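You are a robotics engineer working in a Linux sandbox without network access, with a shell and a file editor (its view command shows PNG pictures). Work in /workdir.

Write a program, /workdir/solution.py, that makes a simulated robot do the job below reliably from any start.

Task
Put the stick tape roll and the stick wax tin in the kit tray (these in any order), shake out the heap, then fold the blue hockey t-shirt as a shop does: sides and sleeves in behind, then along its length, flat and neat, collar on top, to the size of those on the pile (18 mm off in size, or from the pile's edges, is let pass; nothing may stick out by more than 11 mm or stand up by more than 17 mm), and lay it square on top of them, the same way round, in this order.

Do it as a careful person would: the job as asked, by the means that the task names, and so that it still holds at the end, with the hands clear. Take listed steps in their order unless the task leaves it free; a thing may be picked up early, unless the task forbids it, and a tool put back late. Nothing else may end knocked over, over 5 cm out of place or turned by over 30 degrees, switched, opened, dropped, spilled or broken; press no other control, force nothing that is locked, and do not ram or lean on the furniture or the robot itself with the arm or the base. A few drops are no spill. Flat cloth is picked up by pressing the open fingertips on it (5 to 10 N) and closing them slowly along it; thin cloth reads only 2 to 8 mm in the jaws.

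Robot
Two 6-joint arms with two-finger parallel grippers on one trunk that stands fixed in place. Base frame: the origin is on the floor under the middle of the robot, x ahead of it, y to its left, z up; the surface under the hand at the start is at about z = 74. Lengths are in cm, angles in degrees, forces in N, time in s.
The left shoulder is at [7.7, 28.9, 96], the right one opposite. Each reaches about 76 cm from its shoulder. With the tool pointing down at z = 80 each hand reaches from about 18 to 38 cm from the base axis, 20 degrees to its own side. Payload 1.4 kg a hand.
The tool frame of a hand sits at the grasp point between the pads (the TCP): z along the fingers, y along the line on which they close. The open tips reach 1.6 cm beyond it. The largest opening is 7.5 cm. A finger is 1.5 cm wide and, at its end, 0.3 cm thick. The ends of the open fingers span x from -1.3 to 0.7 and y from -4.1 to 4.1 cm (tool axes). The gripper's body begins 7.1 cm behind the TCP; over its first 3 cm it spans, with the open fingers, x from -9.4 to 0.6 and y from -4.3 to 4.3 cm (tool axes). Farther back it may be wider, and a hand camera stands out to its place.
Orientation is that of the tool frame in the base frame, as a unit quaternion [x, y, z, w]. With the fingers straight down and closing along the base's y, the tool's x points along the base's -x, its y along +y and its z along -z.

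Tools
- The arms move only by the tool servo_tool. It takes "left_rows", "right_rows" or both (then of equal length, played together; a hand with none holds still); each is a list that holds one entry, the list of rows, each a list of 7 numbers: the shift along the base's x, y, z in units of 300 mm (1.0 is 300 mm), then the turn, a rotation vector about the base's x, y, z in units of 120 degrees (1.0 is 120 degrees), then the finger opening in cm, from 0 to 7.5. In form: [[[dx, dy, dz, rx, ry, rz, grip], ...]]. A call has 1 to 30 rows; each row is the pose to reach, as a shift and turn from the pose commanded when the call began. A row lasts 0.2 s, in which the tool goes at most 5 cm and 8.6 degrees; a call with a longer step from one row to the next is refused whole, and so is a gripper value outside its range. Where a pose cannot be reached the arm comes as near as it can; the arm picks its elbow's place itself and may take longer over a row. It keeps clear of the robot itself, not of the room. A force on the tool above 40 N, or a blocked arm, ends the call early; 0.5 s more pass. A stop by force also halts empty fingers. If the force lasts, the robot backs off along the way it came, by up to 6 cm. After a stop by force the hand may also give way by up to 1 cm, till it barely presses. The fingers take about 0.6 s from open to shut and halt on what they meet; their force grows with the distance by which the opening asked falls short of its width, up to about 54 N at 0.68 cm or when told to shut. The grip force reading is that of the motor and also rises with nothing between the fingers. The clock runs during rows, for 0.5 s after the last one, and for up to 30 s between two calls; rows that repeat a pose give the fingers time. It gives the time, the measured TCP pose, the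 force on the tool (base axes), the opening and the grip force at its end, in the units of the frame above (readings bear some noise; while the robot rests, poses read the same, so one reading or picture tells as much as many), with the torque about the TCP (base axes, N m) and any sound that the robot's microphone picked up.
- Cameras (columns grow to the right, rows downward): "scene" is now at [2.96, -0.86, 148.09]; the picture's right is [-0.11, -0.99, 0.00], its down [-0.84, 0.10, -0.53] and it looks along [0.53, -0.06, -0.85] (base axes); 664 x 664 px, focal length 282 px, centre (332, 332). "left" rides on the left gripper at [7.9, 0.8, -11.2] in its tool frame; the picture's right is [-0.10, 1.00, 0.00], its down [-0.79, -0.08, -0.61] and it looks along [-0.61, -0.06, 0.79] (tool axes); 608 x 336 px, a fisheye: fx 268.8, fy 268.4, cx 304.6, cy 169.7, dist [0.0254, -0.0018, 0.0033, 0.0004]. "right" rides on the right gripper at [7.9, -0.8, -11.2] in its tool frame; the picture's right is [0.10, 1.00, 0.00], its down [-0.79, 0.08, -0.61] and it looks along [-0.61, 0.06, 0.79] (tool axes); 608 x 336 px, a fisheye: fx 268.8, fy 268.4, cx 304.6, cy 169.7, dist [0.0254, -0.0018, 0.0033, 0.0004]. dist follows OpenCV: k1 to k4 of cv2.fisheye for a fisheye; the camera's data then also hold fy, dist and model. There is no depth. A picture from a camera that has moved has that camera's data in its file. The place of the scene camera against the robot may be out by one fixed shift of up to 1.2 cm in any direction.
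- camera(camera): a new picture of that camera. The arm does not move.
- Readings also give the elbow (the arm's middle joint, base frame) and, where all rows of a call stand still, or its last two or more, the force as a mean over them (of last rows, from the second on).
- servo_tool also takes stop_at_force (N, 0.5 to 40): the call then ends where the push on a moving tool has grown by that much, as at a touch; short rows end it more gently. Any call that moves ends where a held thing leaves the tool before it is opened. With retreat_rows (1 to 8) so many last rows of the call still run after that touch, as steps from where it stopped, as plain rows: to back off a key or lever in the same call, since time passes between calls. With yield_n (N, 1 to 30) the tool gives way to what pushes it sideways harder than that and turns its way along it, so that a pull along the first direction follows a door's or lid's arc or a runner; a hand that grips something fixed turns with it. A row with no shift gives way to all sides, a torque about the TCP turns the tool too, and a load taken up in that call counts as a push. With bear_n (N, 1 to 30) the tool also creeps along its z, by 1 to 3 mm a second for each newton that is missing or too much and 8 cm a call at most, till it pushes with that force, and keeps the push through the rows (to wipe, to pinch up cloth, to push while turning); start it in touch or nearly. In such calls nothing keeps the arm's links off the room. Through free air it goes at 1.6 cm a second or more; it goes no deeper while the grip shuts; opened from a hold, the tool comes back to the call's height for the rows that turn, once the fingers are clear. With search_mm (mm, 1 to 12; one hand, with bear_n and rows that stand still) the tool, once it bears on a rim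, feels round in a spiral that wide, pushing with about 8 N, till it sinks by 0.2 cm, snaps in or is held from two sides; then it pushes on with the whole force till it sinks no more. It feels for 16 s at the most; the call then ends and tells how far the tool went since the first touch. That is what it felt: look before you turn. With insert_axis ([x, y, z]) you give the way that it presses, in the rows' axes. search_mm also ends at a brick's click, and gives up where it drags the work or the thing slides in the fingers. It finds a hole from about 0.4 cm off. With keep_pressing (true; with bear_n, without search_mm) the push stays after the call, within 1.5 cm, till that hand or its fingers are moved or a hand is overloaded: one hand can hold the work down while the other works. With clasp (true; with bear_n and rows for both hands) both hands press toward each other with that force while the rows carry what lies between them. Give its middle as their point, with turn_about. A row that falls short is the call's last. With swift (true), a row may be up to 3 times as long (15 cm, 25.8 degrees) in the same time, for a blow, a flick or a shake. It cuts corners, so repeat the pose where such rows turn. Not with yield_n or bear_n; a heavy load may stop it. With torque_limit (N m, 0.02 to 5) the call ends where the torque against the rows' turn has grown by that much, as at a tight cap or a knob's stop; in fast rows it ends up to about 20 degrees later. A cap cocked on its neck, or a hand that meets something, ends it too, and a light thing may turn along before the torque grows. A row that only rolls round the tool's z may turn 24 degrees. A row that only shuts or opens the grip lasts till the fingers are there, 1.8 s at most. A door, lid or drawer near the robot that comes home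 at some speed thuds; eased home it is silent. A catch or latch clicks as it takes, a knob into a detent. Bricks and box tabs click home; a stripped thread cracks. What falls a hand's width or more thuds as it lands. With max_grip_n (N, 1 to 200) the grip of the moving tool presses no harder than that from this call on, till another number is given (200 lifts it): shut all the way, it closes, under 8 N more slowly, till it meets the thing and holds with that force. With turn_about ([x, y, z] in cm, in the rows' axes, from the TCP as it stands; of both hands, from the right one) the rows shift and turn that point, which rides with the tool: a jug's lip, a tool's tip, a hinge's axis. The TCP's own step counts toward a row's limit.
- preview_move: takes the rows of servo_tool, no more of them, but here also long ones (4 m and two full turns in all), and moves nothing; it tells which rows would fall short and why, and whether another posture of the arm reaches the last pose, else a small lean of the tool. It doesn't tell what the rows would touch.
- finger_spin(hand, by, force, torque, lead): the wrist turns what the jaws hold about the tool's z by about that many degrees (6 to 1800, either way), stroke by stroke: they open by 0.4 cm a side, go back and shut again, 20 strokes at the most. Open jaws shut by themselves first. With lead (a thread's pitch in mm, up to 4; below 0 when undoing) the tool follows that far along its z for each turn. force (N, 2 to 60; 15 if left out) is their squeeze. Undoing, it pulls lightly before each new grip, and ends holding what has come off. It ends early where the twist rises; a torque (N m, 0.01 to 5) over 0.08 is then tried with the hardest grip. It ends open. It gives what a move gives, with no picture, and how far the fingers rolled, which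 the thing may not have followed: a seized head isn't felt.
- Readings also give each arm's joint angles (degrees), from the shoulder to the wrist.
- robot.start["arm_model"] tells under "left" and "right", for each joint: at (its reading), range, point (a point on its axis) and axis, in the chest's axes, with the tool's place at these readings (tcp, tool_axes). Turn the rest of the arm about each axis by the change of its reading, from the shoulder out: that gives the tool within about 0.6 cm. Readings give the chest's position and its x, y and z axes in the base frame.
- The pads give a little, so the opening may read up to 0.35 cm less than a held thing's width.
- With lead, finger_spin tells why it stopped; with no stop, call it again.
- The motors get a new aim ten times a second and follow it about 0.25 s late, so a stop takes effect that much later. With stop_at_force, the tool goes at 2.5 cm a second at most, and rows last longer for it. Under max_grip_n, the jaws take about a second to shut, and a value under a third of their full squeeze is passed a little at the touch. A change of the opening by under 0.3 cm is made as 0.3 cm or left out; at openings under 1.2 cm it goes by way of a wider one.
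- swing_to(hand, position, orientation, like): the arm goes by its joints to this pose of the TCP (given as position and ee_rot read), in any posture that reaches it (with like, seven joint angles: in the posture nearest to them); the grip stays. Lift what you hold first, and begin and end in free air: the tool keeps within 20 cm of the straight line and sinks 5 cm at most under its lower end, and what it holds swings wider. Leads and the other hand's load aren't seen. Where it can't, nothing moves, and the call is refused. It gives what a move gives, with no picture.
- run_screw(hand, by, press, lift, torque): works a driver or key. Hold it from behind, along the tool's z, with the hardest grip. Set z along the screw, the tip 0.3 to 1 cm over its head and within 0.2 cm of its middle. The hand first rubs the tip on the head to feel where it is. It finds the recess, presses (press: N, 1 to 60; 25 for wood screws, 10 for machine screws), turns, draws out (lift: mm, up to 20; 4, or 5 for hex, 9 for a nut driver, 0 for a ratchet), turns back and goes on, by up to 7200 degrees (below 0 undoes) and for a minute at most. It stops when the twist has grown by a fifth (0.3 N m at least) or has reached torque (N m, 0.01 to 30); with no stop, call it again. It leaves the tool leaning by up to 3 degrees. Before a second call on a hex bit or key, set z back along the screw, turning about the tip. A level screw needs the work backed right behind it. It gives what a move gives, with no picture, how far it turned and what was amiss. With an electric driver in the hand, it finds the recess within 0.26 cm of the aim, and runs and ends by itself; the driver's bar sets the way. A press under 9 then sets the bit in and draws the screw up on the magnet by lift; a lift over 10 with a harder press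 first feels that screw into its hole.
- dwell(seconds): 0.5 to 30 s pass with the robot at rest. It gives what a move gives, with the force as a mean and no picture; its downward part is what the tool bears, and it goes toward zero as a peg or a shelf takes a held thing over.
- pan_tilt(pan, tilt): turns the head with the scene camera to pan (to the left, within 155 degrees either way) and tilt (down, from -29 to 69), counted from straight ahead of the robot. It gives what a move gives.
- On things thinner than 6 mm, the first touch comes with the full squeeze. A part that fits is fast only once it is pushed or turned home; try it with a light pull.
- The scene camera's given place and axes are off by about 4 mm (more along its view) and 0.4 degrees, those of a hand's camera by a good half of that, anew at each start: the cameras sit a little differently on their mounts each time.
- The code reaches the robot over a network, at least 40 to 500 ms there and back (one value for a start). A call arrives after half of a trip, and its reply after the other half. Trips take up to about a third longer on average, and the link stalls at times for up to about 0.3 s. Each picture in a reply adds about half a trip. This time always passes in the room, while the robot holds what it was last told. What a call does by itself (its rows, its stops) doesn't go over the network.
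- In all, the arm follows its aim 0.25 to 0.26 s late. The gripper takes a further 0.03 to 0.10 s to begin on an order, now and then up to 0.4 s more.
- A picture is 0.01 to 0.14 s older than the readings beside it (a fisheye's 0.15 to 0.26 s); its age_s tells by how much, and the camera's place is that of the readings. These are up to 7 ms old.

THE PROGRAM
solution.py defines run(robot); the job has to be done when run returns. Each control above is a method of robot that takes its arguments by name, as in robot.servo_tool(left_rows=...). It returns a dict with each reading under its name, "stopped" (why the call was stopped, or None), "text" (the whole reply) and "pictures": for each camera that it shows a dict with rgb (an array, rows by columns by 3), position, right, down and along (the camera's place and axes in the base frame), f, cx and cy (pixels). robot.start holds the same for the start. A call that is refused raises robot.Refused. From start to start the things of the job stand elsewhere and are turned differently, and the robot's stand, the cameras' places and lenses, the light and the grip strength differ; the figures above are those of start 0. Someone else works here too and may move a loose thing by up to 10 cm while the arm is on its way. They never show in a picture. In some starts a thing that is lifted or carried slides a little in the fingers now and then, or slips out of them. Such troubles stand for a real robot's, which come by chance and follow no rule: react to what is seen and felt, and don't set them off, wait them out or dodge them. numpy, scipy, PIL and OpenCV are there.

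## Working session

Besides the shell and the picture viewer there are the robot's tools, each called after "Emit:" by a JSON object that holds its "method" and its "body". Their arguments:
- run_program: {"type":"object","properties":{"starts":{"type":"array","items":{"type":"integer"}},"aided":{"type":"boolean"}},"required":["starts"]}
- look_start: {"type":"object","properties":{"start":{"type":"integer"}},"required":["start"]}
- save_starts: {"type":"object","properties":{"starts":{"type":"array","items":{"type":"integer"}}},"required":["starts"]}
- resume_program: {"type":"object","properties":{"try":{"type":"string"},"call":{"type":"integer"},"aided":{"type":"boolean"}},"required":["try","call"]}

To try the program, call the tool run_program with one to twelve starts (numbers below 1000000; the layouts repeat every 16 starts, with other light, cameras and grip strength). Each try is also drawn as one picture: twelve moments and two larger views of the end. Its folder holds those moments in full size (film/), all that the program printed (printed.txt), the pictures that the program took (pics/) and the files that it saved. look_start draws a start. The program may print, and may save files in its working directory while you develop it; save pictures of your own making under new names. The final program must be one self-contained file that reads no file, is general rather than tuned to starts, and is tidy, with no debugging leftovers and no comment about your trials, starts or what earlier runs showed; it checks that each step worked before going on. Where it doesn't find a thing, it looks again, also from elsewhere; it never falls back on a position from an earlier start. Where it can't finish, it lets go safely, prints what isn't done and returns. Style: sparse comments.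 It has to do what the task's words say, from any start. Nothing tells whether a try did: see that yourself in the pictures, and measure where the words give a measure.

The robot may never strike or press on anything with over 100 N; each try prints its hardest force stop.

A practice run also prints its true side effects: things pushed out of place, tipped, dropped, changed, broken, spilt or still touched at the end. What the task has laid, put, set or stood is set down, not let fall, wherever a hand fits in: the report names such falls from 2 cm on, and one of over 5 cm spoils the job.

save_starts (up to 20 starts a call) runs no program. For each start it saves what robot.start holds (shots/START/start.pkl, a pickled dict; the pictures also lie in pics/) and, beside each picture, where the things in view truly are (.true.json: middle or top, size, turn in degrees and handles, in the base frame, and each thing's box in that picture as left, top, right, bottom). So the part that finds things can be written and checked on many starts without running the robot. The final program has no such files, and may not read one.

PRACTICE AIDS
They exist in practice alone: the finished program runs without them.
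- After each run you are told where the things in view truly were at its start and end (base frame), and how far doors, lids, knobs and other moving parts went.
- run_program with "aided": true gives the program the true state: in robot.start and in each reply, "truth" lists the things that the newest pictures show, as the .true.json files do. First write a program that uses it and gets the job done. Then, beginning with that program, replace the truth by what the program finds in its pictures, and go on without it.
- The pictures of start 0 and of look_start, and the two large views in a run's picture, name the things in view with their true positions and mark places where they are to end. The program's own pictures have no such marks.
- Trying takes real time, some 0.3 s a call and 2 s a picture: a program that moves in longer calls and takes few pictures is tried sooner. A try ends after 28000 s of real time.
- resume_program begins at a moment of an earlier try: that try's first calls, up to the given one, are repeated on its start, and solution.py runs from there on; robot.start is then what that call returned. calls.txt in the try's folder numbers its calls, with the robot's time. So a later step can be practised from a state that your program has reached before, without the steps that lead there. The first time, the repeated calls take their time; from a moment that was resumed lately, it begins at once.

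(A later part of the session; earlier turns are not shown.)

```bash
cd /workdir; cat dev/moves.py; cat dev/fold.py
```

```text
# ---------------------------------------------------------------- handling cloth

HOVER = 2.8
TRUNK = 17.0
PITCHES = (0, 6, -6, 12, -12, 18, -18, 24, 29, 33, 37, 40, 43)


def can_stand(A, hand, p, R, spare=0.0):
    """Whether the fingertips can come down at p, and spare cm farther out."""
    at = xyz(p + A.offset[hand], TABLE) - TIP * R[:, 2]
    camera = at + R @ CAMERA
    if camera[0] < TRUNK or A.tray and camera[2] < TABLE + 7 and distance_to_box(A.tray, TRAY, camera) < 3.5:
        return False
    return all(margin(hand, at + d, R) >= 2.5 for d in (xyz(spare * dirv(radial(hand, at)), 0), HOVER * UP - [1.4, 0, 0]))


def stance(A, hand, points, yaw, slack=40):
    """Cost and tool axes for the fingertips to stand level at the points, closing across the line of yaw or nearly."""
    points, found = np.reshape(points, (-1, 2)), [(math.inf, None)]
    for off in range(-slack, slack + 1, 10):
        for facing in (yaw + off, yaw + off + 180):
            turned = abs(wrap(facing - radial(hand, points.mean(0))))
            for pitch, spare in ((pitch, spare) for spare in (2.0, 0.7) for pitch in PITCHES if turned < 112):
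                R = tool(facing, pitch)
                if all(can_stand(A, hand, p, R, spare) for p in points):
                    gap = min(gap_between(**{**A.cmd, hand: (xyz(p + A.offset[hand], TABLE) - TIP * R[:, 2], R)}) for p in points)
                    cost = abs(off) * min(1, 45 / slack) ** 2 + 0.8 * abs(pitch) + 0.1 * turned - 15 * spare + 20 * max(3 - gap, 0)
                    found.append((cost, R))
                    break
    return min(found, key=lambda f: f[0])


def pitch_of(R):
    return math.degrees(math.asin(R[:2, 2] @ dirv(yaw_of(R))))


def sight(A, hand, p, mask, height, trust):
    """Learns how far from the scene camera's places the hand finds the cloth, trusting the distance in part."""
    shift, misfit = shift_of_outline(A.close_up(hand), mask, p, A.offset[hand], height + A.floor[hand])
    facing = dirv(yaw_of(A.cmd[hand][1]))
    log('  outline', hand, 'at', p, 'was', A.offset[hand], 'now', shift, 'misfit', misfit, 'pitch', pitch_of(A.cmd[hand][1]), 'yaw', heading(facing))  # DEV
    found = misfit < 0.9 and norm(shift) < 6
    if found:
        A.offset[hand] = shift + facing * (facing @ (A.offset[hand] - shift)) * (1 - trust)
    return found


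def touch(A, hand, p, R, opening, mask=None, thick=0.3, force=6, tilt=0):
    """Sets the open fingertips on the cloth at p, the hand's camera correcting the place. Returns where they are."""
    if R is None:
        raise Trouble('the cloth is out of reach')
    base = PILE_TOP if A.pile and distance_to_box(A.pile, PILE, p) < 1 else 0.0
    over = xyz(p + A.offset[hand], TABLE + base + thick + HOVER) - TIP * R[:, 2]
    if norm(over - A.cmd[hand][0]) < 6:
        A.move(hand, over, R, opening, n=2)
    else:
        A.travel({hand: (over, R, opening)}, clear=TABLE + 10 + base + 2 * thick)
    if mask is not None and not sight(A, hand, p, mask, base + thick, np.interp(pitch_of(R), (10, 40), (1, 0.35))) and thick < 0.5:
        raise Trouble('the t-shirt is not where it was')
    steeper = (tool(yaw_of(R), pitch) for pitch in np.arange(pitch_of(R), 47, 2))
    R = rot(xyz(dirv(yaw_of(R)), 0), tilt) @ next((R2 for R2 in steeper if can_stand(A, hand, p, R2, 1.2)), R)
    aim = xyz(p + A.offset[hand] - 1.8 * R[:2, 2], TABLE + base + A.floor[hand] + 0.6)
    low = A.tip(hand) + aim - A.felt_tip(hand) - TIP * R[:, 2]
    before = A.last[hand + '_ft_force'][2]
    for again in (False, True):
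        rows = A.line(hand, A.cmd[hand][0] + (2.0 + thick) * UP) if again else []
        A.play({hand: rows + [(low + lift * UP, R, opening) for lift in (1.2 + thick, 0.6, 0)]})
        for _ in range(3):
            A.play({hand: [A.now(hand)] * 4}, bear_n=force)
            if A.last[hand + '_ft_force'][2] - before > 0.4 * force:
                break
        A.floor[hand] = float(np.clip(A.felt_tip(hand)[2] - TABLE - base - 0.2, -0.3, 1.2))
        if mask is None or thick > 1.3 or not sight(A, hand, p, mask, base + thick, 0.8):
            return p
        miss = p + A.offset[hand] - A.felt_tip(hand)[:2]
        state(A, hand, 'touch'); log('    miss', miss, 'along, across', Frame((0, 0), yaw_of(R)).local(miss))  # DEV
        if again or norm(miss) < 0.9:
            return p - miss
        low = low + xyz(miss, 0)


def holds(A, hand):
    return A.grip[hand] == 0 and 0.03 < A.width(hand) < 2.5


def pinch(A, hand, p, yaw, inward, mask, opening=2.8, thick=0.3, least=0.15, **leeway):
    """Pinches the cloth at p; after a miss, farther in, wider and tilted. Returns the point that the inner finger took."""
    usual = A.offset[hand]
    for force, tilt, enough in ((6, 0, least), (8, 5, least), (8, -5, least / 2), (10, 0, 0)):
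        R = stance(A, hand, p, yaw, **leeway)[1]
        taken = touch(A, hand, p, R, opening, mask, thick, force, tilt)
        at, R = A.cmd[hand]
        openings = [*np.arange(opening - 0.6, 1.25, -0.6), 0, 0]
        A.play({hand: [(at + 0.02 * (-1) ** i * UP, R, g) for i, g in enumerate(openings)]}, bear_n=force)
        state(A, hand, 'shut')  # DEV
        at = A.cmd[hand][0]
        for lift in (0.0, 0.5, 1.0):
            if A.width(hand) > 0.03 and (A.last[hand + '_grasp_force'] < 30 or A.width(hand) > 1.5):
                A.move(hand, at + lift * UP, grip=0, n=3)
                state(A, hand, 'wait')  # DEV
        state(A, hand, 'closed' if holds(A, hand) and A.width(hand) >= enough else f'MISS{tilt}')  # DEV
        if holds(A, hand) and A.width(hand) >= enough:
            A.offset[hand] = (A.offset[hand] + usual) / 2
            return taken + R[:2, 1] * np.sign(R[:2, 1] @ inward) * opening / 2
        A.move(hand, grip=opening)
        p, opening = p + inward, min(opening + 0.4, 7.5)
    raise Trouble('the cloth does not come up in the fingers')


def make_way(A, hand, shift=(0, 0)):
    """Raises what the hand holds a little and leans the wrist out of the other arm's way."""
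    p, R = A.cmd[hand]
    A.move(hand, *giving_way(hand, p + xyz(shift, 2.0), tool(yaw_of(R)), 28), n=3)


def check_hold(A, hands):
    if not all(holds(A, h) for h in hands):
        raise Trouble('the cloth has slipped from the fingers')


def carry(A, paths, step=3.5, **options):
    for _ in range(3):
        whole = A.glide(paths, step, **options)
        check_hold(A, paths)
        if whole or max(norm(A.felt_tip(h) - points[-1]) for h, (points, _) in paths.items()) < 3.5:
            return
        if 'force' in str(A.last['stopped']):
            break
        paths = {h: ([p for p in points if norm(p - points[-1]) <= norm(A.tip(h) - points[-1])], R) for h, (points, R) in paths.items()}
    raise Trouble('the move with the cloth was cut short')


def nudge(A, shifts, step=1.5):
    carry(A, {h: ([A.tip(h) + shift], A.cmd[h][1]) for h, shift in shifts.items()}, step)


def to_height(A, hand, height):
    return UP * (TABLE + A.floor[hand] + height - A.felt_tip(hand)[2])


def let_go(A, onward, opening=2.5):
    """Opens, strokes on along the given shifts to uncurl the cloth's end, and lifts."""
    rows = {}
    for h, shift in onward.items():
        tip, R = A.tip(h), A.cmd[h][1]
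        way = [tip + xyz(shift, 0) * k + UP * z for k, z in ((0.5, 0.1), (1, 0.4), (1.2, 3), (1.2, 7))]
        rows[h] = [(*A.cmd[h], opening)] + [(*tip_pose(h, p, R, 1.0), opening) for p in way]
    A.play(kept_apart(rows) if len(rows) == 2 else rows)


def set_down(A, hands, height=3.0):
    if hands:
        A.glide({h: ([A.tip(h) + UP * min(to_height(A, h, height)[2], -0.1)], A.cmd[h][1]) for h in hands})
        let_go(A, {h: (0, 0) for h in hands}, 4.0)


def slide(A, start, end):
    """Presses on the folded cloth at start and draws it over the table."""
    options = {h: stance(A, h, [start, *through([start, end], n=3)], heading(end - start), 30) for h in SIDE}
    hand = min(options, key=lambda h: options[h][0])
    touch(A, hand, start, options[hand][1], 7.0, force=4)
    at, R = A.cmd[hand]
    A.play({hand: [(at + xyz(p - start, 0), R, 7.0) for p in through([start, end + 1.5 * unit(end - start)], 1.8)]}, bear_n=4)
    state(A, hand, 'slid'); log('    wanted', end + A.offset[hand])  # DEV
    A.play({hand: [(*tip_pose(hand, A.tip(hand) + z * UP, A.cmd[hand][1], 1.0), 7.0) for z in (2, 6)]})


# ---------------------------------------------------------------- where to fold

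HALF = np.array([9.3, 9.3])
HELD = np.array([(1.8, 15.2), (37.4, 23.9)])
LENGTH = 48.6
LEFT_AT_HEM, RIGHT_AT_HEM = ('left', 'right'), ('right', 'left')


def strain(hand, points, height=0.0, facing=None):
    """How awkward it is for the fingertips to be at the points."""
    points = np.reshape(points, (-1, 2))
    if facing is not None:
        height -= 0.13 * beyond(abs(wrap(facing - radial(hand, points[0]), 180)), 15)
    far = stretch_to(hand, points)
    over = beyond(far, 58 + height)
    return float((over + 0.5 * over ** 2 + 4 * beyond(22 + 0.4 * np.clip(far - 44, 0, 16), points[:, 0])).sum())


def crowding(boxes, points, room):
    short = [beyond(room, distance_to_box(box, size, points).min()) for box, size in zip(boxes, (TRAY, PILE)) if box]
    return float(sum(3 * s + 1.5 * s ** 2 for s in short))


def hem_hold(A, G, s):
    """The point of the side seam nearest to the hem that lies on the table."""
    return G(1.8 + beyond(A.edge + 0.8, G(1.8, s * 16.1)[0]), s * 16.1)


def cuff_holds(G, s):
    """Points along the cuff, from the sleeve's tip back."""
    back = np.arange(9.0)
    return G(37.8 - 0.88 * back, s * (25.2 - 0.45 * back))


def side_cost(A, boxes, G, s, hands):
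    """For taking up the side s of the t-shirt at G, with one hand at the hem corner and one at the cuff."""
    at_cuff, cuff = min(((strain(hands[1], p, 2.5) + 6 * i, p) for i, p in enumerate(cuff_holds(G, s)[::2])), key=lambda o: o[0])
    hem, camera = hem_hold(A, G, s), cuff - 12 * dirv(radial(hands[1], cuff))
    return (strain(hands[0], hem, np.interp(hem[0], (23, 30, 50), (-8, -5, 0))) + at_cuff
            + 3 * beyond(G.local(hem)[0], 2.3) ** 1.5 + crowding(boxes, np.array([hem, cuff]), 5)
            + crowding(boxes, camera, 4) * (stretch_to(hands[1], cuff) > 57))


def turned_in_cost(G, s, hands):
    return sum(strain(h, G(a, s * (2 * half - b - 1.0)), 5) for h, (a, b), half in zip(hands, HELD, HALF))


def shoulder_pull(A, G):
    """How far the strip at G has to slide toward its hem for both hands to reach its shoulders, and at what cost."""
    def cost(pull):
        return (sum(strain(h, G(46.4 - pull, s * 9.5), -1, G.yaw - s * 32) for h, s in SIDE.items())
                + beyond(A.edge - 13, G(-pull, 0)[0]) ** 1.5 + 0.15 * pull + 2 * (pull > 0))

    pull = min(range(0, 31, 2), key=cost)
    return pull, cost(pull)


def rolling_place(A, G):
    """How far along its length the strip at G has to move for the last fold, and at what cost."""
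    def cost(ahead):
        hands = sum(strain(h, G(ahead + 44, s * 8.3), 12 + 6 * math.sin(math.radians(G.yaw))) + strain(h, G(ahead + 5, s * 8.3), 2)
                    for h, s in SIDE.items())
        return hands + 0.6 * (beyond(A.edge + 0.5, G(ahead, np.array([-10, 10]))[:, 0]) ** 1.5).sum() + 0.03 * ahead

    ahead = min(range(-10, 30, 2), key=cost)
    return ahead, cost(ahead)


def plan_second_side(A, F, boxes):
    """Cost and place for turning in the right side, once it is held, and for the fold after that."""
    def cost(G, drawn_by):
        rim = np.concatenate([G(np.arange(0, 52, 3.0), b) for b in (-10.4, 10.4)])
        return (turned_in_cost(G, -1, LEFT_AT_HEM) + shoulder_pull(A, G)[1] + rolling_place(A, G)[1] + crowding(boxes, rim, 2.5)
                + 0.5 * drawn_by + 5 * (drawn_by > 0))

    return min(((cost(G, d), G) for d in (0, 5, 10) for G in [Frame(F(0, -d), F.yaw)]), key=lambda o: o[0])


def plan_first_side(A, F, tray):
    """Cost, place and hands for drawing the open t-shirt by its left side to where all the folds are within reach."""
    boxes = (tray, A.pile)

    def cost(q, hands):
        G = Frame(q, q[2])
        rim = np.concatenate([G(np.arange(0, 52, 3.0), b) for b in (-10.4, 10.4)])
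        moved = norm(G.o - F.o) + 0.4 * abs(G.yaw - F.yaw)
        return (strain(hands[1], G(37.4, 21.4), 15) + turned_in_cost(G, 1, hands) + side_cost(A, boxes, G, -1, LEFT_AT_HEM)
                + plan_second_side(A, G, boxes)[0] + crowding(boxes, rim, 2.5)
                + 0.1 * moved + 0.25 * abs(G.yaw - F.yaw) + 12 * (moved > 0) + 2 * beyond(G.o[0], F.o[0] + 0.2 * (G.o - F.o)[1]))

    options = []
    for hands in (LEFT_AT_HEM, RIGHT_AT_HEM):
        start = min(((F.o[0], y, yaw) for y in range(-10, 9, 6) for yaw in (-10, 2)), key=lambda q: cost(q, hands))
        for q in (climb(lambda q: -cost(q, hands), start, (2, 3, 4), 3)[0], (*F.o, F.yaw)):
            options.append((cost(q, hands) + side_cost(A, boxes, F, 1, hands), Frame(q, q[2]), hands))
    return min(options, key=lambda o: o[0])


# ---------------------------------------------------------------- folding

def first_in_reach(A, hand, points, yaw, slack):
    return next((p for p in points if all(stance(A, hand, p + [d, 0], yaw, slack)[1] is not None for d in (-0.5, 0.5))), points[-1])


def take_side(A, F, mask, s, hands):
    """Returns the points of the t-shirt that the hands hold, as (a, distance from the middle line)."""
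    H, S = fit_part(mask, F, (4, s * 18)), fit_part(mask, F, (34, s * 24))
    H = F if F(0, s * 18)[0] < A.edge else H
    log('  parts', H(0, s * 18) - F(0, s * 18), H.yaw - F.yaw, S(33, s * 24) - F(33, s * 24), S.yaw - F.yaw)  # DEV
    seam = hem_hold(A, H, s) + np.arange(9)[:, None] * H.u
    corner = first_in_reach(A, hands[0], seam, F.yaw + s * 25, 50)
    at_hem = pinch(A, hands[0], corner, F.yaw + s * 25, 0.2 * F.u - 0.8 * s * F.v, mask, slack=50)
    make_way(A, hands[0], -s * F.v)
    cuff = first_in_reach(A, hands[1], cuff_holds(S, s), S.yaw + s * 10, 40)
    at_cuff = pinch(A, hands[1], cuff, S.yaw + s * 10, -0.4 * S.u - 0.5 * s * S.v, mask)
    return np.array([H.local(at_hem), S.local(at_cuff)]) * [1, s]


def draw_side(A, G, s, hands, held, heights):
    """Draws the t-shirt to G by the held side."""
    ends = {h: G(a, s * (b - 0.22 * z), z) + xyz(A.offset[h], 0) for h, (a, b), z in zip(hands, held, heights)}
    carry(A, {h: ([xyz(0.8 * A.tip(h) + 0.2 * end, end[2]), end], tool(G.yaw)) for h, end in ends.items()}, 2.0)
    facts(A, 'drawn', True)  # DEV


def turn_in(A, G, s, hands, held, aims):
    """Folds the held side over, the hands' cameras telling how wide the flap is."""
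    paths = {}
    for h, (a, b), aim, short in zip(hands, held, aims, (3.4, 2.7)):
        first, crest = A.tip(h), 1.7 + 0.58 * (b - 9.8)
        end = G(a + 0.4, s * (2 * aim - b + short), 2.6 + A.floor[h]) + xyz(A.offset[h], 0)
        arch = [xyz(first + (end - first) * t, max(TABLE + A.floor[h] + crest * k, first[2] * (t < 0.6)))
                for t, k in ((0.1, 0.5), (0.28, 0.9), (0.5, 1), (0.78, 0.72))]
        paths[h] = ([*arch, end], facing_within(h, end, G.yaw - s * 22))
    carry(A, paths, 3.0)
    for look in range(2):
        shifts = {}
        for h, (a, b), aim in zip(hands, held, aims):
            view, tip, z = A.close_up(h), A.felt_tip(h)[:2], 0.6 + A.floor[h]
            flap = middling(cloth_ends(view, tip + np.arange(-5, 4.1)[:, None] * G.u, s * G.v, z, b - 3))
            wide = 0.75 * (look == 0) if flap is None else b - 1.5 - flap - aim
            if h == hands[0]:
                hem = middling(cloth_ends(view, tip - s * np.arange(2.5, 6)[:, None] * G.v, -G.u, z - 0.3, a + 6))
                along = 0.0 if hem is None else np.clip(a + 0.4 - hem, -3, 3)
            log('  flap', h, 'held', a, b, 'aim', aim, 'flap', flap, 'wide', wide, 'hem', hem, 'tip', A.felt_tip(h), 'floor', A.floor[h], 'pitch', pitch_of(A.cmd[h][1]))  # DEV
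            shifts[h] = xyz(along * G.u - s * G.v * np.clip(1.8 * wide, -1.2, 6), 0) + to_height(A, h, 2.0)
        if look and max(map(norm, shifts.values())) < 1.0:
            break
        nudge(A, shifts)
    facts(A, 'held', True)  # DEV
    let_go(A, {h: -2.5 * s * G.v for h in SIDE})
    return G


def fold_first_side(A, view, mask, F):
    cost, G, hands = plan_first_side(A, F, A.tray)
    log('place', G.o, G.yaw, hands, cost, 'without the tray', plan_first_side(A, F, None)[0])  # DEV
    if in_the_way(A.tray) and cost > plan_first_side(A, F, None)[0] + 8 and clear_tray(A):
        return F
    too_far = stretch_to(hands[1], cuff_holds(F, 1)[0]) > 66 and norm(G.o - F.o) > 5
    if too_far and clear_tray(A):
        return F
    held = take_side(A, F, mask, 1, hands)
    if too_far:
        G = Frame((max(A.edge, 24), -6), 0)
        draw_side(A, G, 1, hands, held, (2.0, 2.5))
        let_go(A, {h: 2.5 * G.v for h in SIDE})
        return G
    if norm(G.o - F.o) > 0:
        draw_side(A, G, 1, hands, held, (max(4.0, norm(held[0] - HALF_SHIRT[0]) + 1.5), 11.5))
    return turn_in(A, G, 1, hands, held, HALF - 0.3)


def fold_line(view, F):
    """How far the cloth goes to the left at the hem and at the sleeves."""
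    return [middling(cloth_ends(view, F(a, 0 * a), F.v, 0.8, 32)) for a in (np.arange(1.5, 12), np.arange(28.0, 44))]


def fold_second_side(A, view, mask, F):
    """Makes up for what the first fold is too wide or too narrow."""
    aims = HALF - [0.3, 0] + np.clip(HALF - fold_line(view, F), -2.4, 2.4)
    log('   first', cloth_ends(view, F(np.arange(1.5, 48, 3), np.zeros(16)), F.v, 0.8, 22), aims)  # DEV
    G, held = plan_second_side(A, F, (A.tray, A.pile))[1], take_side(A, F, mask, -1, LEFT_AT_HEM)
    log('place 2', G.o, F.o)  # DEV
    if norm(G.o - F.o) > 0:
        draw_side(A, G, -1, LEFT_AT_HEM, held, (3.0, 5.0))
    return turn_in(A, G, -1, LEFT_AT_HEM, held, aims)


def fold_strip(A, view, mask, F):
    """Slides the strip within reach if it has to, or else folds it along its length."""
    pull = shoulder_pull(A, F)[0]
    log('pull', pull, rolling_place(A, F))  # DEV
    if pull:
        a = next((a for a in range(6 + pull // 3, 44) if F(a - pull, 0)[0] > max(A.edge + 2.5, 24)), 44)
        slide(A, F(a, 0), F(a - pull, 0))
        return F
    side_view(A, F(34, 0), [90, 80, 70, 60], 18, 1.5, 'strip')  # DEV
    points = GRID[mask]
    for h, s in SIDE.items():
        out = dirv(F.yaw + s * 58)
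        corner = points[np.argsort(points @ out)[-6:]].mean(0)
        pinch(A, h, corner - 1.6 * out, F.yaw - s * 32, -0.6 * out, mask, 3.0, 0.9, slack=20)
    return roll_over(A, F)


def roll_over(A, F):
    """Draws the strip into place and rolls its upper half over the lower, low enough to keep the sleeves in."""
    a, b = np.array([F.local(A.felt_tip(h) - xyz(A.offset[h], 0)) for h in SIDE]).T
    span, yaws = abs(b[0] - b[1]) / 2 - 0.2, {h: yaw_of(A.cmd[h][1]) for h in SIDE}

    def over(G, way, face=85):
        return {h: ([G(a, s * span, z + A.floor[h]) + xyz(A.offset[h], 0) for a, z in way],
                    facing_within(h, G(way[-1][0], s * span), yaws[h] + wrap(G.yaw - s * face - yaws[h], 180))) for h, s in SIDE.items()}

    draw = max(rolling_place(A, Frame(F(0, b.mean()), F.yaw))[0], 1)
    H = Frame(F(draw, b.mean()), F.yaw)
    carry(A, over(H, [(a.mean() - draw + 1, 3), (44, 8)], 32), 2.5)
    lower = A.scene().plan('blue', TABLE + 0.6) & drawn(H(np.array([4, 22, 22, 4]), np.array([-18, -18, 18, 18])))
    facts(A, 'ahead'); log('HEM', 'draw', draw, H.o, H.yaw, 'span', span, area(lower))  # DEV
    if area(lower) > 300:
        seen = oblong(GRID[lower], F.yaw)[0]
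        log('HEM', seen.o, seen.yaw)  # DEV
        if abs(seen.yaw - F.yaw) < 14 and abs(H.local(seen.o)[1]) < 6:
            H = Frame(seen(-4, 0), seen.yaw)
    carry(A, over(H, [(35, 7.5), (24, 7.5)]), 3.5)
    carry(A, over(H, [(16, 8), (11, 7.5)]), 3.5)
    for look in range(2):
        to_hem, to_side = {}, {}
        for h, s in SIDE.items():
            view, tip, z = A.close_up(h), A.felt_tip(h)[:2], 0.6 + A.floor[h]
            hem = middling(cloth_ends(view, tip - s * np.arange(0.0, 4)[:, None] * H.v, -H.u, z, 17))
            to_hem[h] = H.local(tip - A.offset[h])[0] if hem is None else hem
            to_side[s] = middling(cloth_ends(view, tip - (to_hem[h] - np.arange(0.7, 3, 0.5))[:, None] * H.u, s * H.v, z, 6))
            log('  sights', h, hem, to_side[s], H.local(tip - A.offset[h]))  # DEV
        sideways = 0.0 if None in to_side.values() else np.clip((to_side[1] - to_side[-1]) / 2, -2.5, 2.5)
        if look: break  # DEV
        ends = {h: A.tip(h) + xyz(H.u * (7.0 - to_hem[h]) + H.v * sideways, 0) for h in SIDE}
        carry(A, {h: ([end, end + to_height(A, h, OPT.get('low', 2.5))], A.cmd[h][1]) for h, end in ends.items()}, 1.5)
    facts(A, 'down', True)  # DEV
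    let_go(A, {h: -6.0 * H.u - 1.5 * s * H.v for h, s in SIDE.items()})
    return Frame(H(24, 0), H.yaw + 180)


def smooth_collar(A, view, mask, F):
    """Strokes the collar's end forward where it has curled back over the print."""
    start, end = F(8, 0), F(24, 0)
    options = {h: stance(A, h, [start, F(21, 0)], F.yaw, 30) for h in SIDE}
    hand = min(options, key=lambda h: options[h][0])
    touch(A, hand, start, options[hand][1], 7.0, force=3)
    A.move(hand, A.cmd[hand][0] + 4.5 * UP, n=3)
    low, stroke = A.tip(hand) + to_height(A, hand, 2.0), xyz(end - start, 0)
    A.glide({hand: ([low, low + stroke, low + stroke + 5 * UP], A.cmd[hand][1])}, 2.0)
    return F
```

```bash
cd /workdir; cat dev/heap.py; cat dev/tow.py
```

```text
# ---------------------------------------------------------------- shaking out

MIDLINE = -2.0
SLEEVES = (1, 2)


def shake(A, hands):
    A.play({h: [(A.cmd[h][0] - 9 * k * UP, A.cmd[h][1], 0) for k in (1, 1, 0, 0, 1, 1, 0, 0, 0, 0)] for h in hands}, swift=True)
    check_hold(A, hands)


def rising(start, top):
    return [xyz((start + top) / 2, 0.25 * start[2] + 0.75 * top[2]), top]


def draw_out(A, hand, height=14):
    """Lifts the t-shirt in one hand, shakes it, and trails it over the table toward that hand's own side."""
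    top = np.array([max(A.edge + 12, 37), -17 * SIDE[hand], TABLE + 60])
    end = top + (-1, SIDE[hand] * (50 - 0.5 * (height - 14)), height - 60)
    A.park(OTHER[hand])
    carry(A, {hand: (rising(A.tip(hand), top), tool(radial(hand, top)))}, 4.5)
    shake(A, [hand])
    carry(A, {hand: (rising(top, end), tool(radial(hand, end)))}, 4.0)


def take_corner(A, hand, mask, corner, opening=3.4, thick=0.6):
    inward = inward_at(mask, corner)
    return pinch(A, hand, corner + (1.0 + 0.4 * opening) * inward, heading(inward), inward, mask, opening, thick, slack=90)


def reaches(A, hand, mask, corner):
    p = corner + 2.4 * inward_at(mask, corner)
    return p[0] > A.edge + 1 and not crowding((A.tray, A.pile), p, 3) and stance(A, hand, p, radial(hand, p), 30)[1] is not None


def take_tail(A, hand):
    """The end that the other hand has trailed is the corner of the t-shirt farthest from its hold."""
    mask, hold = A.scene().cloth(), A.felt_tip(OTHER[hand])[:2]
    corners = sorted(corners_of(mask), key=lambda p: -norm(p - hold))
    tail = next((p for p in corners[:3] if norm(p - hold) > 15 and reaches(A, hand, mask, p)), None)
    facts(A, 'streak'); log('  tail', hand, tail, np.array(corners[:3]).ravel())  # DEV
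    if tail is None:
        raise Trouble('no corner has come out')
    take_corner(A, hand, mask, tail)


def abreast(span, way):
    """Paths for hands that stay span apart. way: (x, height)."""
    return {h: ([np.array([x, MIDLINE + s * span / 2, TABLE + z]) for x, z in way], tool(0)) for h, s in SIDE.items()}


def stretch(A):
    """Raises the t-shirt between the hands, draws it taut and shakes it. Returns the hands' distance."""
    place = [(50, 44)]
    least = min(44, norm(A.felt_tip('left') - A.felt_tip('right')) - 1)
    carry(A, {h: (rising(A.tip(h), p), R) for h, ((p,), R) in abreast(least, place).items()}, 4.0)
    A.glide(abreast(62, place), 1.0, stop_at_force=9)
    span = float(norm(A.felt_tip('left') - A.felt_tip('right')))
    log('TAUT', span, bool(A.last['stopped']), A.width('left'), A.width('right'))  # DEV
    carry(A, abreast(span - 4, place))
    shake(A, SIDE)
    facts(A, 'taut', True)  # DEV
    return span


def hang_anew(A, hand, height=22):
    """One hand keeps its hold, and the other takes the corner that then hangs lowest. Returns that other hand."""
    set_down(A, [h for h in SIDE if h != hand and holds(A, h)], 44)
    draw_out(A, hand, height)
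    take_tail(A, OTHER[hand])
    return OTHER[hand]


def take_two_corners(A, mask):
    """Lifts the heap by its rim, and works from there to one corner and on to another."""
    centre = GRID[mask].mean(0)
    rim = sorted([*corners_of(mask), *to_base(max(contours(mask), key=len)[::20, 0])], key=lambda p: -norm(p - centre))
    hand, p = next(((h, p) for p in rim for h in sorted(SIDE, key=lambda h: stretch_to(h, p)) if reaches(A, h, mask, p)), (None, None))
    if hand is None:
        raise Trouble('the t-shirt is out of reach')
    take_corner(A, hand, mask, p, 4.5, 1.5)
    hang_anew(A, hand, 14)
    set_down(A, [hand], 6)
    return hang_anew(A, OTHER[hand])


def shift_for(hand, p):
    """How far the t-shirt has to be drawn toward the hand's side for it to reach p."""
    return next((d for d in range(0, 30, 2) if stretch_to(hand, p + [-0.25 * d, SIDE[hand] * d]) < 62), 30)


def next_corner(A, view):
    """The hand that is to change its hold, the place of its next corner, and whether the print is up if that is the second sleeve.

    Held by a sleeve and the opposite hem corner, the t-shirt shows its other sleeve, and which side is up."""
    mask = view.cloth()
    printed = print_area(view, mask) > 8
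    misfit, held, corners = fit_halves(mask, view.plan('seen', TABLE + 0.6), *(A.felt_tip(h)[:2] - A.offset[h] for h in SIDE))
    facts(A, 'across'); log('ACROSS misfit', misfit, 'print', print_area(view, mask), 'held', np.ravel(held), [(p.round().tolist(), round(float(c), 1)) for p, c in corners], 'hands', *(A.felt_tip(h)[:2] - A.offset[h] for h in SIDE))  # DEV
    options = []
    if misfit < 2.4:
        at = {h: next((k for k in range(4) if norm(CORNERS[k] - p) < 7), None) for h, p in zip(SIDE, held)}
        if None not in at.values() and abs(at['left'] - at['right']) == 2:
            hand = next(h for h in SIDE if (at[h] in SLEEVES) == printed)
            return hand, next(corners[k][0] for k in SLEEVES if k not in at.values()), 'print' if printed else 'back'
        for hand, kept in zip(SIDE, held[::-1]):
            for k, (p, clear) in enumerate(corners):
                j, shift = at[OTHER[hand]], shift_for(hand, p)
                if clear > 2.5 and k not in at.values() and shift <= 22:
                    worth = 0 if j is None else 100 + 10 * (k not in SLEEVES) if abs(j - k) == 2 else 50
                    options.append((worth + norm(CORNERS[k] - kept) / 10 - 0.3 * shift + 0.3 * min(clear, 10), hand, p))
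    if options:
        worth, hand, p = max(options, key=lambda o: o[0])
        return hand, p, 'diagonal' if worth > 80 else 'corner'
    p = max(corners_of(mask), key=lambda p: p[0])
    return min(SIDE, key=lambda h: stretch_to(h, p)), p, 'corner'


def change_hold(A, hand, p):
    """The hand lets go and takes the corner at p."""
    shift = min(shift_for(hand, p), 22)
    move = np.array([max(-0.25 * shift, 23 - A.tip(hand)[0]), SIDE[hand] * shift, 0])
    if shift:
        nudge(A, {h: move for h in SIDE}, 3.0)
    set_down(A, [hand])
    A.park(hand)
    mask, p = A.scene().cloth(), p + 0.7 * move[:2]
    options = [q for q in corners_of(mask)[:7] if reaches(A, hand, mask, q)]
    facts(A, 'change'); log('CHANGE', hand, 'shift', shift, p, np.ravel(options))  # DEV
    if not options:
        raise Trouble('no corner has come out')
    take_corner(A, hand, mask, min(enumerate(options), key=lambda o: norm(o[1] - p) + 0.7 * o[0])[1], 3.0, 0.4)


def lay_doubled(A, hand):
    """Changes holds till the t-shirt lies doubled with the back of its yoke up. Returns the yoke's frame."""
    x = max(A.edge + 3, 30)
    for _ in range(10):
        span, prospect = stretch(A), None
        if span > 43:
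            carry(A, abreast(span - 2, [(72, 42), (70, 34), (x + 6, 8), (x, 3.5)]), 4.0)
            hand, p, prospect = next_corner(A, A.scene())
            log('CHOICE', hand, p, prospect)  # DEV
            if prospect == 'back':
                return free_yoke(A, OTHER[hand], p)
            change_hold(A, hand, p)
        if prospect != 'diagonal':
            hand = hang_anew(A, hand)
    raise Trouble('the shoulders do not come out')


def free_yoke(A, hand, far_tip):
    """The hand draws its sleeve off the shoulder, and both let go."""
    s = SIDE[hand]
    nudge(A, {hand: np.array([-7.0, s * 1.0, 1.0]), OTHER[hand]: np.array([-2.0, s * 1.0, 0])}, 2.5)
    let_go(A, {h: (0, 0) for h in SIDE}, 4.0)
    A.park()
    return Frame(Frame(far_tip, s * 40)(-38.6, s * 27.4), s * 40)


def shoulder(F, s, b=None):
    b = b or OPT['b']
    return F(48.1 - 0.5 * (b - 5.7), s * b)


def way():  # DEV
    return OPT['ways'][COUNT.get('laid', 0) % len(OPT['ways'])]  # DEV


def spread(A, view, mask, F):
    """Shakes the t-shirt by its shoulders, hangs it over the table's edge, and draws it up onto its print."""
    held = {}
    for h in sorted(SIDE, key=lambda h: shoulder(F, SIDE[h])[0]):
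        inward = -dirv(F.yaw + SIDE[h] * 27)
        pinch(A, h, shoulder(F, SIDE[h]), F.yaw, inward, mask, 3.0, 0.4)
        held[h] = F.local(A.felt_tip(h)[:2] - A.offset[h])
        log('HELD', h, held[h], yaw_of(A.cmd[h][1]) - F.yaw)  # DEV
    span = norm(held['left'] - held['right']) - 1.5
    G, x = Frame((max(A.edge - 2, 22.5), MIDLINE), 0), max(A.edge - 5, 21)
    end = G.o[0] + np.mean([p[0] for p in held.values()])

    def along(way, twist):
        return {h: ([np.array([x, MIDLINE + s * (span / 2 - d), TABLE + z]) for x, z, d in way], tool(s * twist)) for h, s in SIDE.items()}

    for k in range(len(OPT['ways'])):  # DEV
        height, inward, back, twist = way()
        carry(A, {h: (rising(A.tip(h), p), R) for h, ((p,), R) in along([(44, 50, 0)], twist).items()}, 4.5)
        shake(A, SIDE)
        facts(A, 'hung', True); log('WAY', way(), 'span', span)  # DEV
        carry(A, along([(x + 2, 48, 0), (x, 42, 0), (x, height + 16, 0), (A.edge + 6, height + 1, 0)], twist), 4.5)
        carry(A, along([(end - back, height, 0)], twist), 3.0)
        facts(A, 'high', True)  # DEV
        carry(A, along([(end, 2.2, inward)], twist), 2.0)
        facts(A, 'laid', True); state(A, 'left', 'laid'); state(A, 'right', 'laid'); COUNT['laid'] = COUNT.get('laid', 0) + 1  # DEV
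    let_go(A, {h: (1.5, 0) for h in SIDE})
    return G


def diagonal_from_flat(A, view, mask, F):  # DEV
    if clear_tray(A): return None  # DEV
    hand = OPT['tip']; s = SIDE[hand]  # DEV
    tip = min(corners_of(mask), key=lambda p: norm(p - F(38.6, s * 27.4)))  # DEV
    take_corner(A, hand, mask, tip, 3.0, 0.4)  # DEV
    pinch(A, OTHER[hand], hem_hold(A, F, -s), F.yaw - s * 25, 0.2 * F.u + 0.8 * s * F.v, mask, slack=50)  # DEV
    return lay_doubled(A, hand)  # DEV


def shake_out(A, view, mask, _):
    if clear_tray(A):
        return None
    return lay_doubled(A, take_two_corners(A, mask))


def recover(A):
    """Gets whatever the hands still hold back onto the table."""
    holding = [h for h in SIDE if holds(A, h)]
    empty = [h for h in SIDE if h not in holding]
    if any(A.felt_tip(h)[2] > TABLE + 15 or A.felt_tip(h)[0] < A.edge for h in holding):
        empty, holding = empty + holding[1:], holding[:1]
        A.play({h: [(*A.cmd[h], 4.0)] * 2 for h in empty})
        try:
            draw_out(A, holding[0])
        except Trouble:
            pass
    set_down(A, holding)
    A.play({h: [(*A.cmd[h], 4.0)] for h in SIDE})


# ---------------------------------------------------------------- onto the pile

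STACKED = object()
GYRATION = 77.0


def towing_path(A, start, goal, trail):
    """The hand's places and headings that take the point trailing it from start to goal, each (point, heading)."""
    t = np.linspace(0, 1, 41)
    distance = norm(goal[0] - start[0])

    def roll(q):
        headings = np.interp(t, np.linspace(0, 1, 9), [start[1], *q[1:], goal[1]])
        steps = dirv((headings[1:] + headings[:-1]) / 2) * q[0] / 40
        points = start[0] + np.r_[[[0, 0]], np.cumsum(steps, 0)]
        return points + trail * dirv(headings), headings, points

    def residuals(q):
        hand, headings, points = roll(q)
        late = 1 + 2 * np.clip(1.5 - (1 - t[1:]) * distance / 16, 0, 1)
        return np.r_[6 * (points[-1] - goal[0]), 2 * beyond(stretch_to('right', hand), 70), 0.15 * (q[0] - distance),
                     0.06 * late * np.diff(headings), beyond(min(A.edge + 8, start[0][0]), points[:, 0])]

    bearing = goal[1] + wrap(heading(goal[0] - start[0]) - goal[1])
    guess = np.interp(np.arange(1, 8), (0, 3, 5, 8), (start[1], bearing, bearing, goal[1]))
    bounds = ([0, *(guess - 30 - 2 * distance)], [1.6 * distance + 5, *(guess + 30 + 2 * distance)])
    return roll(least_squares(residuals, [distance, *guess], bounds=bounds).x)


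def drape(A, points):
    return PILE_TOP * np.clip(1.15 - distance_to_box(A.pile, PILE, points) / 8, 0, 1)


def take_fold(A, view, F, held):
    """Pinches all layers at the point held of the packet's fold."""
    mask = view.cloth(1.2 + float(drape(A, F(*held))))
    pinch(A, 'right', F(*held), F.yaw + 90, -0.3 * dirv(F.yaw + heading(held)), mask, 4.6, 1.2, 0.3, slack=20)


def measure_packet(A, view, mask, F):
    A.park('right', angle=85)
    view = A.scene()
    A.pile = find_pile(view) or A.pile
    mask = view.cloth(1.2)
    F, length, sides = oblong(GRID[mask], F.yaw)
    A.packet = (Frame(F(length / 2, 0), F.yaw), np.array([length, np.median(np.diff(sides))]))
    facts(A, 'packet'); log('PACKET', F.o, F.yaw, A.packet[1], 'print', print_area(view, mask, 2.0), 'pile', A.pile.o, A.pile.yaw, '\n', sides.T)  # DEV
    return stack(A, view, mask, A.packet[0])


def stack(A, view, mask, F):
    """Tows the folded t-shirt by a corner at its fold, so that it swings round and comes to lie on the pile."""
    pile, size = A.pile, A.packet[1]
    goal = Frame(pile(-0.4, 0), pile.yaw + 1.6)
    held = (1.7, 3.0) - size / 2
    reach, slant = norm(held), heading(held)
    trail = reach + GYRATION / reach

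    def trailing(P, lead=0.0):
        return P(*held) - trail * dirv(P.yaw + slant - lead), P.yaw + slant - lead

    def cost(back):
        P = Frame(F(-back, 0), F.yaw)
        hand, headings, _ = towing_path(A, trailing(P), trailing(goal, 3.5), trail)
        swept = [box_corners(Frame(p - reach * dirv(a), a - slant), size, [0]) for p, a in zip(hand[:20], headings)]
        hit = beyond(2.0, distance_to_box(A.tray, TRAY, np.concatenate(swept)).min()) if A.tray else 0
        return strain('right', P(*held), 0, P.yaw + slant) + 6 * hit + 0.2 * back + 6 * (back > 0) + crowding((A.tray, pile), P(*held), 8)

    back = min((0, *range(6, 40, 4)), key=cost) if abs(wrap(F.yaw - 180)) < 40 else 0
    log('back', back, [round(cost(b)) for b in (0, *range(6, 40, 4))])  # DEV
    if back:
        A.packet = None
        slide(A, F(-2, 0), F(-2 - back, 0))
        return F
    take_fold(A, view, F, held)
    twist = wrap(yaw_of(A.cmd['right'][1]) - F.yaw - slant)

    def ground(points):
        return np.maximum(drape(A, points), A.felt_tip('right')[2] - TABLE - 1.2 - 0.4 * norm(points - F(*held)))

    for stop in (32, 15, 7, 0):
        hand, headings, points = towing_path(A, trailing(F), trailing(goal, 3.5), trail)
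        left = np.linspace(1, 0, len(points)) * norm(np.diff(points, axis=0)).sum()
        n = max(int((left >= stop).sum()), 2)
        hand += A.tip('right')[:2] - hand[0]
        hand = base_of('right') + (hand - base_of('right')) * np.minimum(1, 71 / stretch_to('right', hand))[:, None]
        lift = np.clip(np.maximum((14 - distance_to_box(pile, PILE, hand)) / 9, (stretch_to('right', hand) - 56) / 10), 0, 1)
        z = TABLE + A.floor['right'] + 1.8 + lift * np.interp(left, (3, 14), (PILE_TOP, 5.5))
        way = through(np.c_[hand, z, headings / 20][:n], 3.0)
        A.play({'right': [(*tip_pose('right', p[:3], facing_within('right', p, 20 * p[3] + twist), 3), 0) for p in way]})
        check_hold(A, ['right'])
        F = guess = Frame(points[n - 1] + (trail - reach) * dirv(headings[n - 1]), headings[n - 1] - slant)
        seen, cover = fit_packet(A.scene(), guess, size, ground)
        F = seen if cover > 0.6 and abs(seen.yaw - guess.yaw) < 35 else guess
        A.packet = (F, size)
        facts(A, 'tow'); state(A, 'right', 'tow'); log('TOW', stop, 'guess', goal.local(guess.o), guess.yaw - goal.yaw, 'seen', goal.local(F.o), F.yaw - goal.yaw, 'cover', cover)  # DEV
    for _ in range(2):
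        along, across = Frame(F.o, F.yaw + slant).local(goal.o)
        share = (trail - reach) / trail
        swing = (across * share + math.radians(goal.yaw - F.yaw) * trail * 0.35) / (share ** 2 + 0.35)
        shift = Frame((0, 0), F.yaw + slant)(np.clip(along, 0, 3.0), 0.8 * swing)
        if norm(shift) < 0.6 or cover < 0.6:
            break
        nudge(A, {'right': xyz(shift * min(1, 4 / norm(shift)), 0)})
        F, cover = fit_packet(A.scene(), F, size, ground)
        log('TRIM', shift, 'seen', goal.local(F.o), F.yaw - goal.yaw, 'cover', cover)  # DEV
    let_go(A, {'right': (0, 0)}, 3.5)
    A.park('right', angle=85)
    return F


def corner_errors(F, goal, size):
    """For each corner of the packet at F, the way to its place at goal, in F's axes."""
    corners = np.array([(1, 1), (1, -1), (-1, -1), (-1, 1)]) * size / 2
    return corners, F.local(goal(*corners.T)) - corners


def best_tug(A, F, size):
    """Where to pinch the fold and how to move that point, and the error that would be left."""
    corners, errors = corner_errors(F, Frame(A.pile.o, A.pile.yaw + 1.6), size)
    options = [(9.0, None, None)]
    for b in np.linspace(-1, 1, 7) * (size[1] / 2 - 3.0):
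        held = np.array([1.7 - size[0] / 2, b])
        if stance(A, 'right', F(*held), F.yaw + 90, 20)[1] is None:
            continue

        def moves(points, pull):
            return pull + (held[0] * pull[1] - held[1] * pull[0]) / GYRATION * points[..., ::-1] * [-1, 1]

        fit = least_squares(lambda f: np.r_[(moves(corners, f) - errors).ravel(), 6 * beyond(-f @ unit(held), 0)], [0.0, 0.0])
        options.append((float(np.abs(moves(corners, fit.x) - errors).max()), held, moves(held, fit.x)))
    return min(options, key=lambda o: o[0])


def square_up(A, view, mask, F):
    """Tugs at the fold of the t-shirt on the pile where that brings its edges nearer to the pile's."""
    size = A.packet[1]
    error = np.abs(corner_errors(F, Frame(A.pile.o, A.pile.yaw + 1.6), size)[1]).max()
    left, held, move = best_tug(A, F, size)
    facts(A, 'end'); log('END', A.pile.local(F.o), F.yaw - A.pile.yaw - 1.6, 'error', error, 'tug', left, held, move)  # DEV
    if error < OPT.get('square', 1.3) or left > error - 0.5:
        r = radial('right', A.pile.o); side_view(A, A.pile.o, [r], 19, 4.0, 'pile'); side_view(A, A.pile.o, [r - 70, r - 60, r - 50, r - 40], 19, 4.0, 'pile2')  # DEV
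        return STACKED
    take_fold(A, view, F, held)
    move = Frame((0, 0), F.yaw)(*(move + 0.5 * unit(held)))
    raised = A.tip('right') + to_height(A, 'right', PILE_TOP + 1.5)
    carry(A, {'right': ([raised, raised + xyz(move, 0)], A.cmd['right'][1])}, 1.2)
    facts(A, 'tug', True)  # DEV
    let_go(A, {'right': (0, 0)}, 3.5)
    A.park('right', angle=85)
    return F
```

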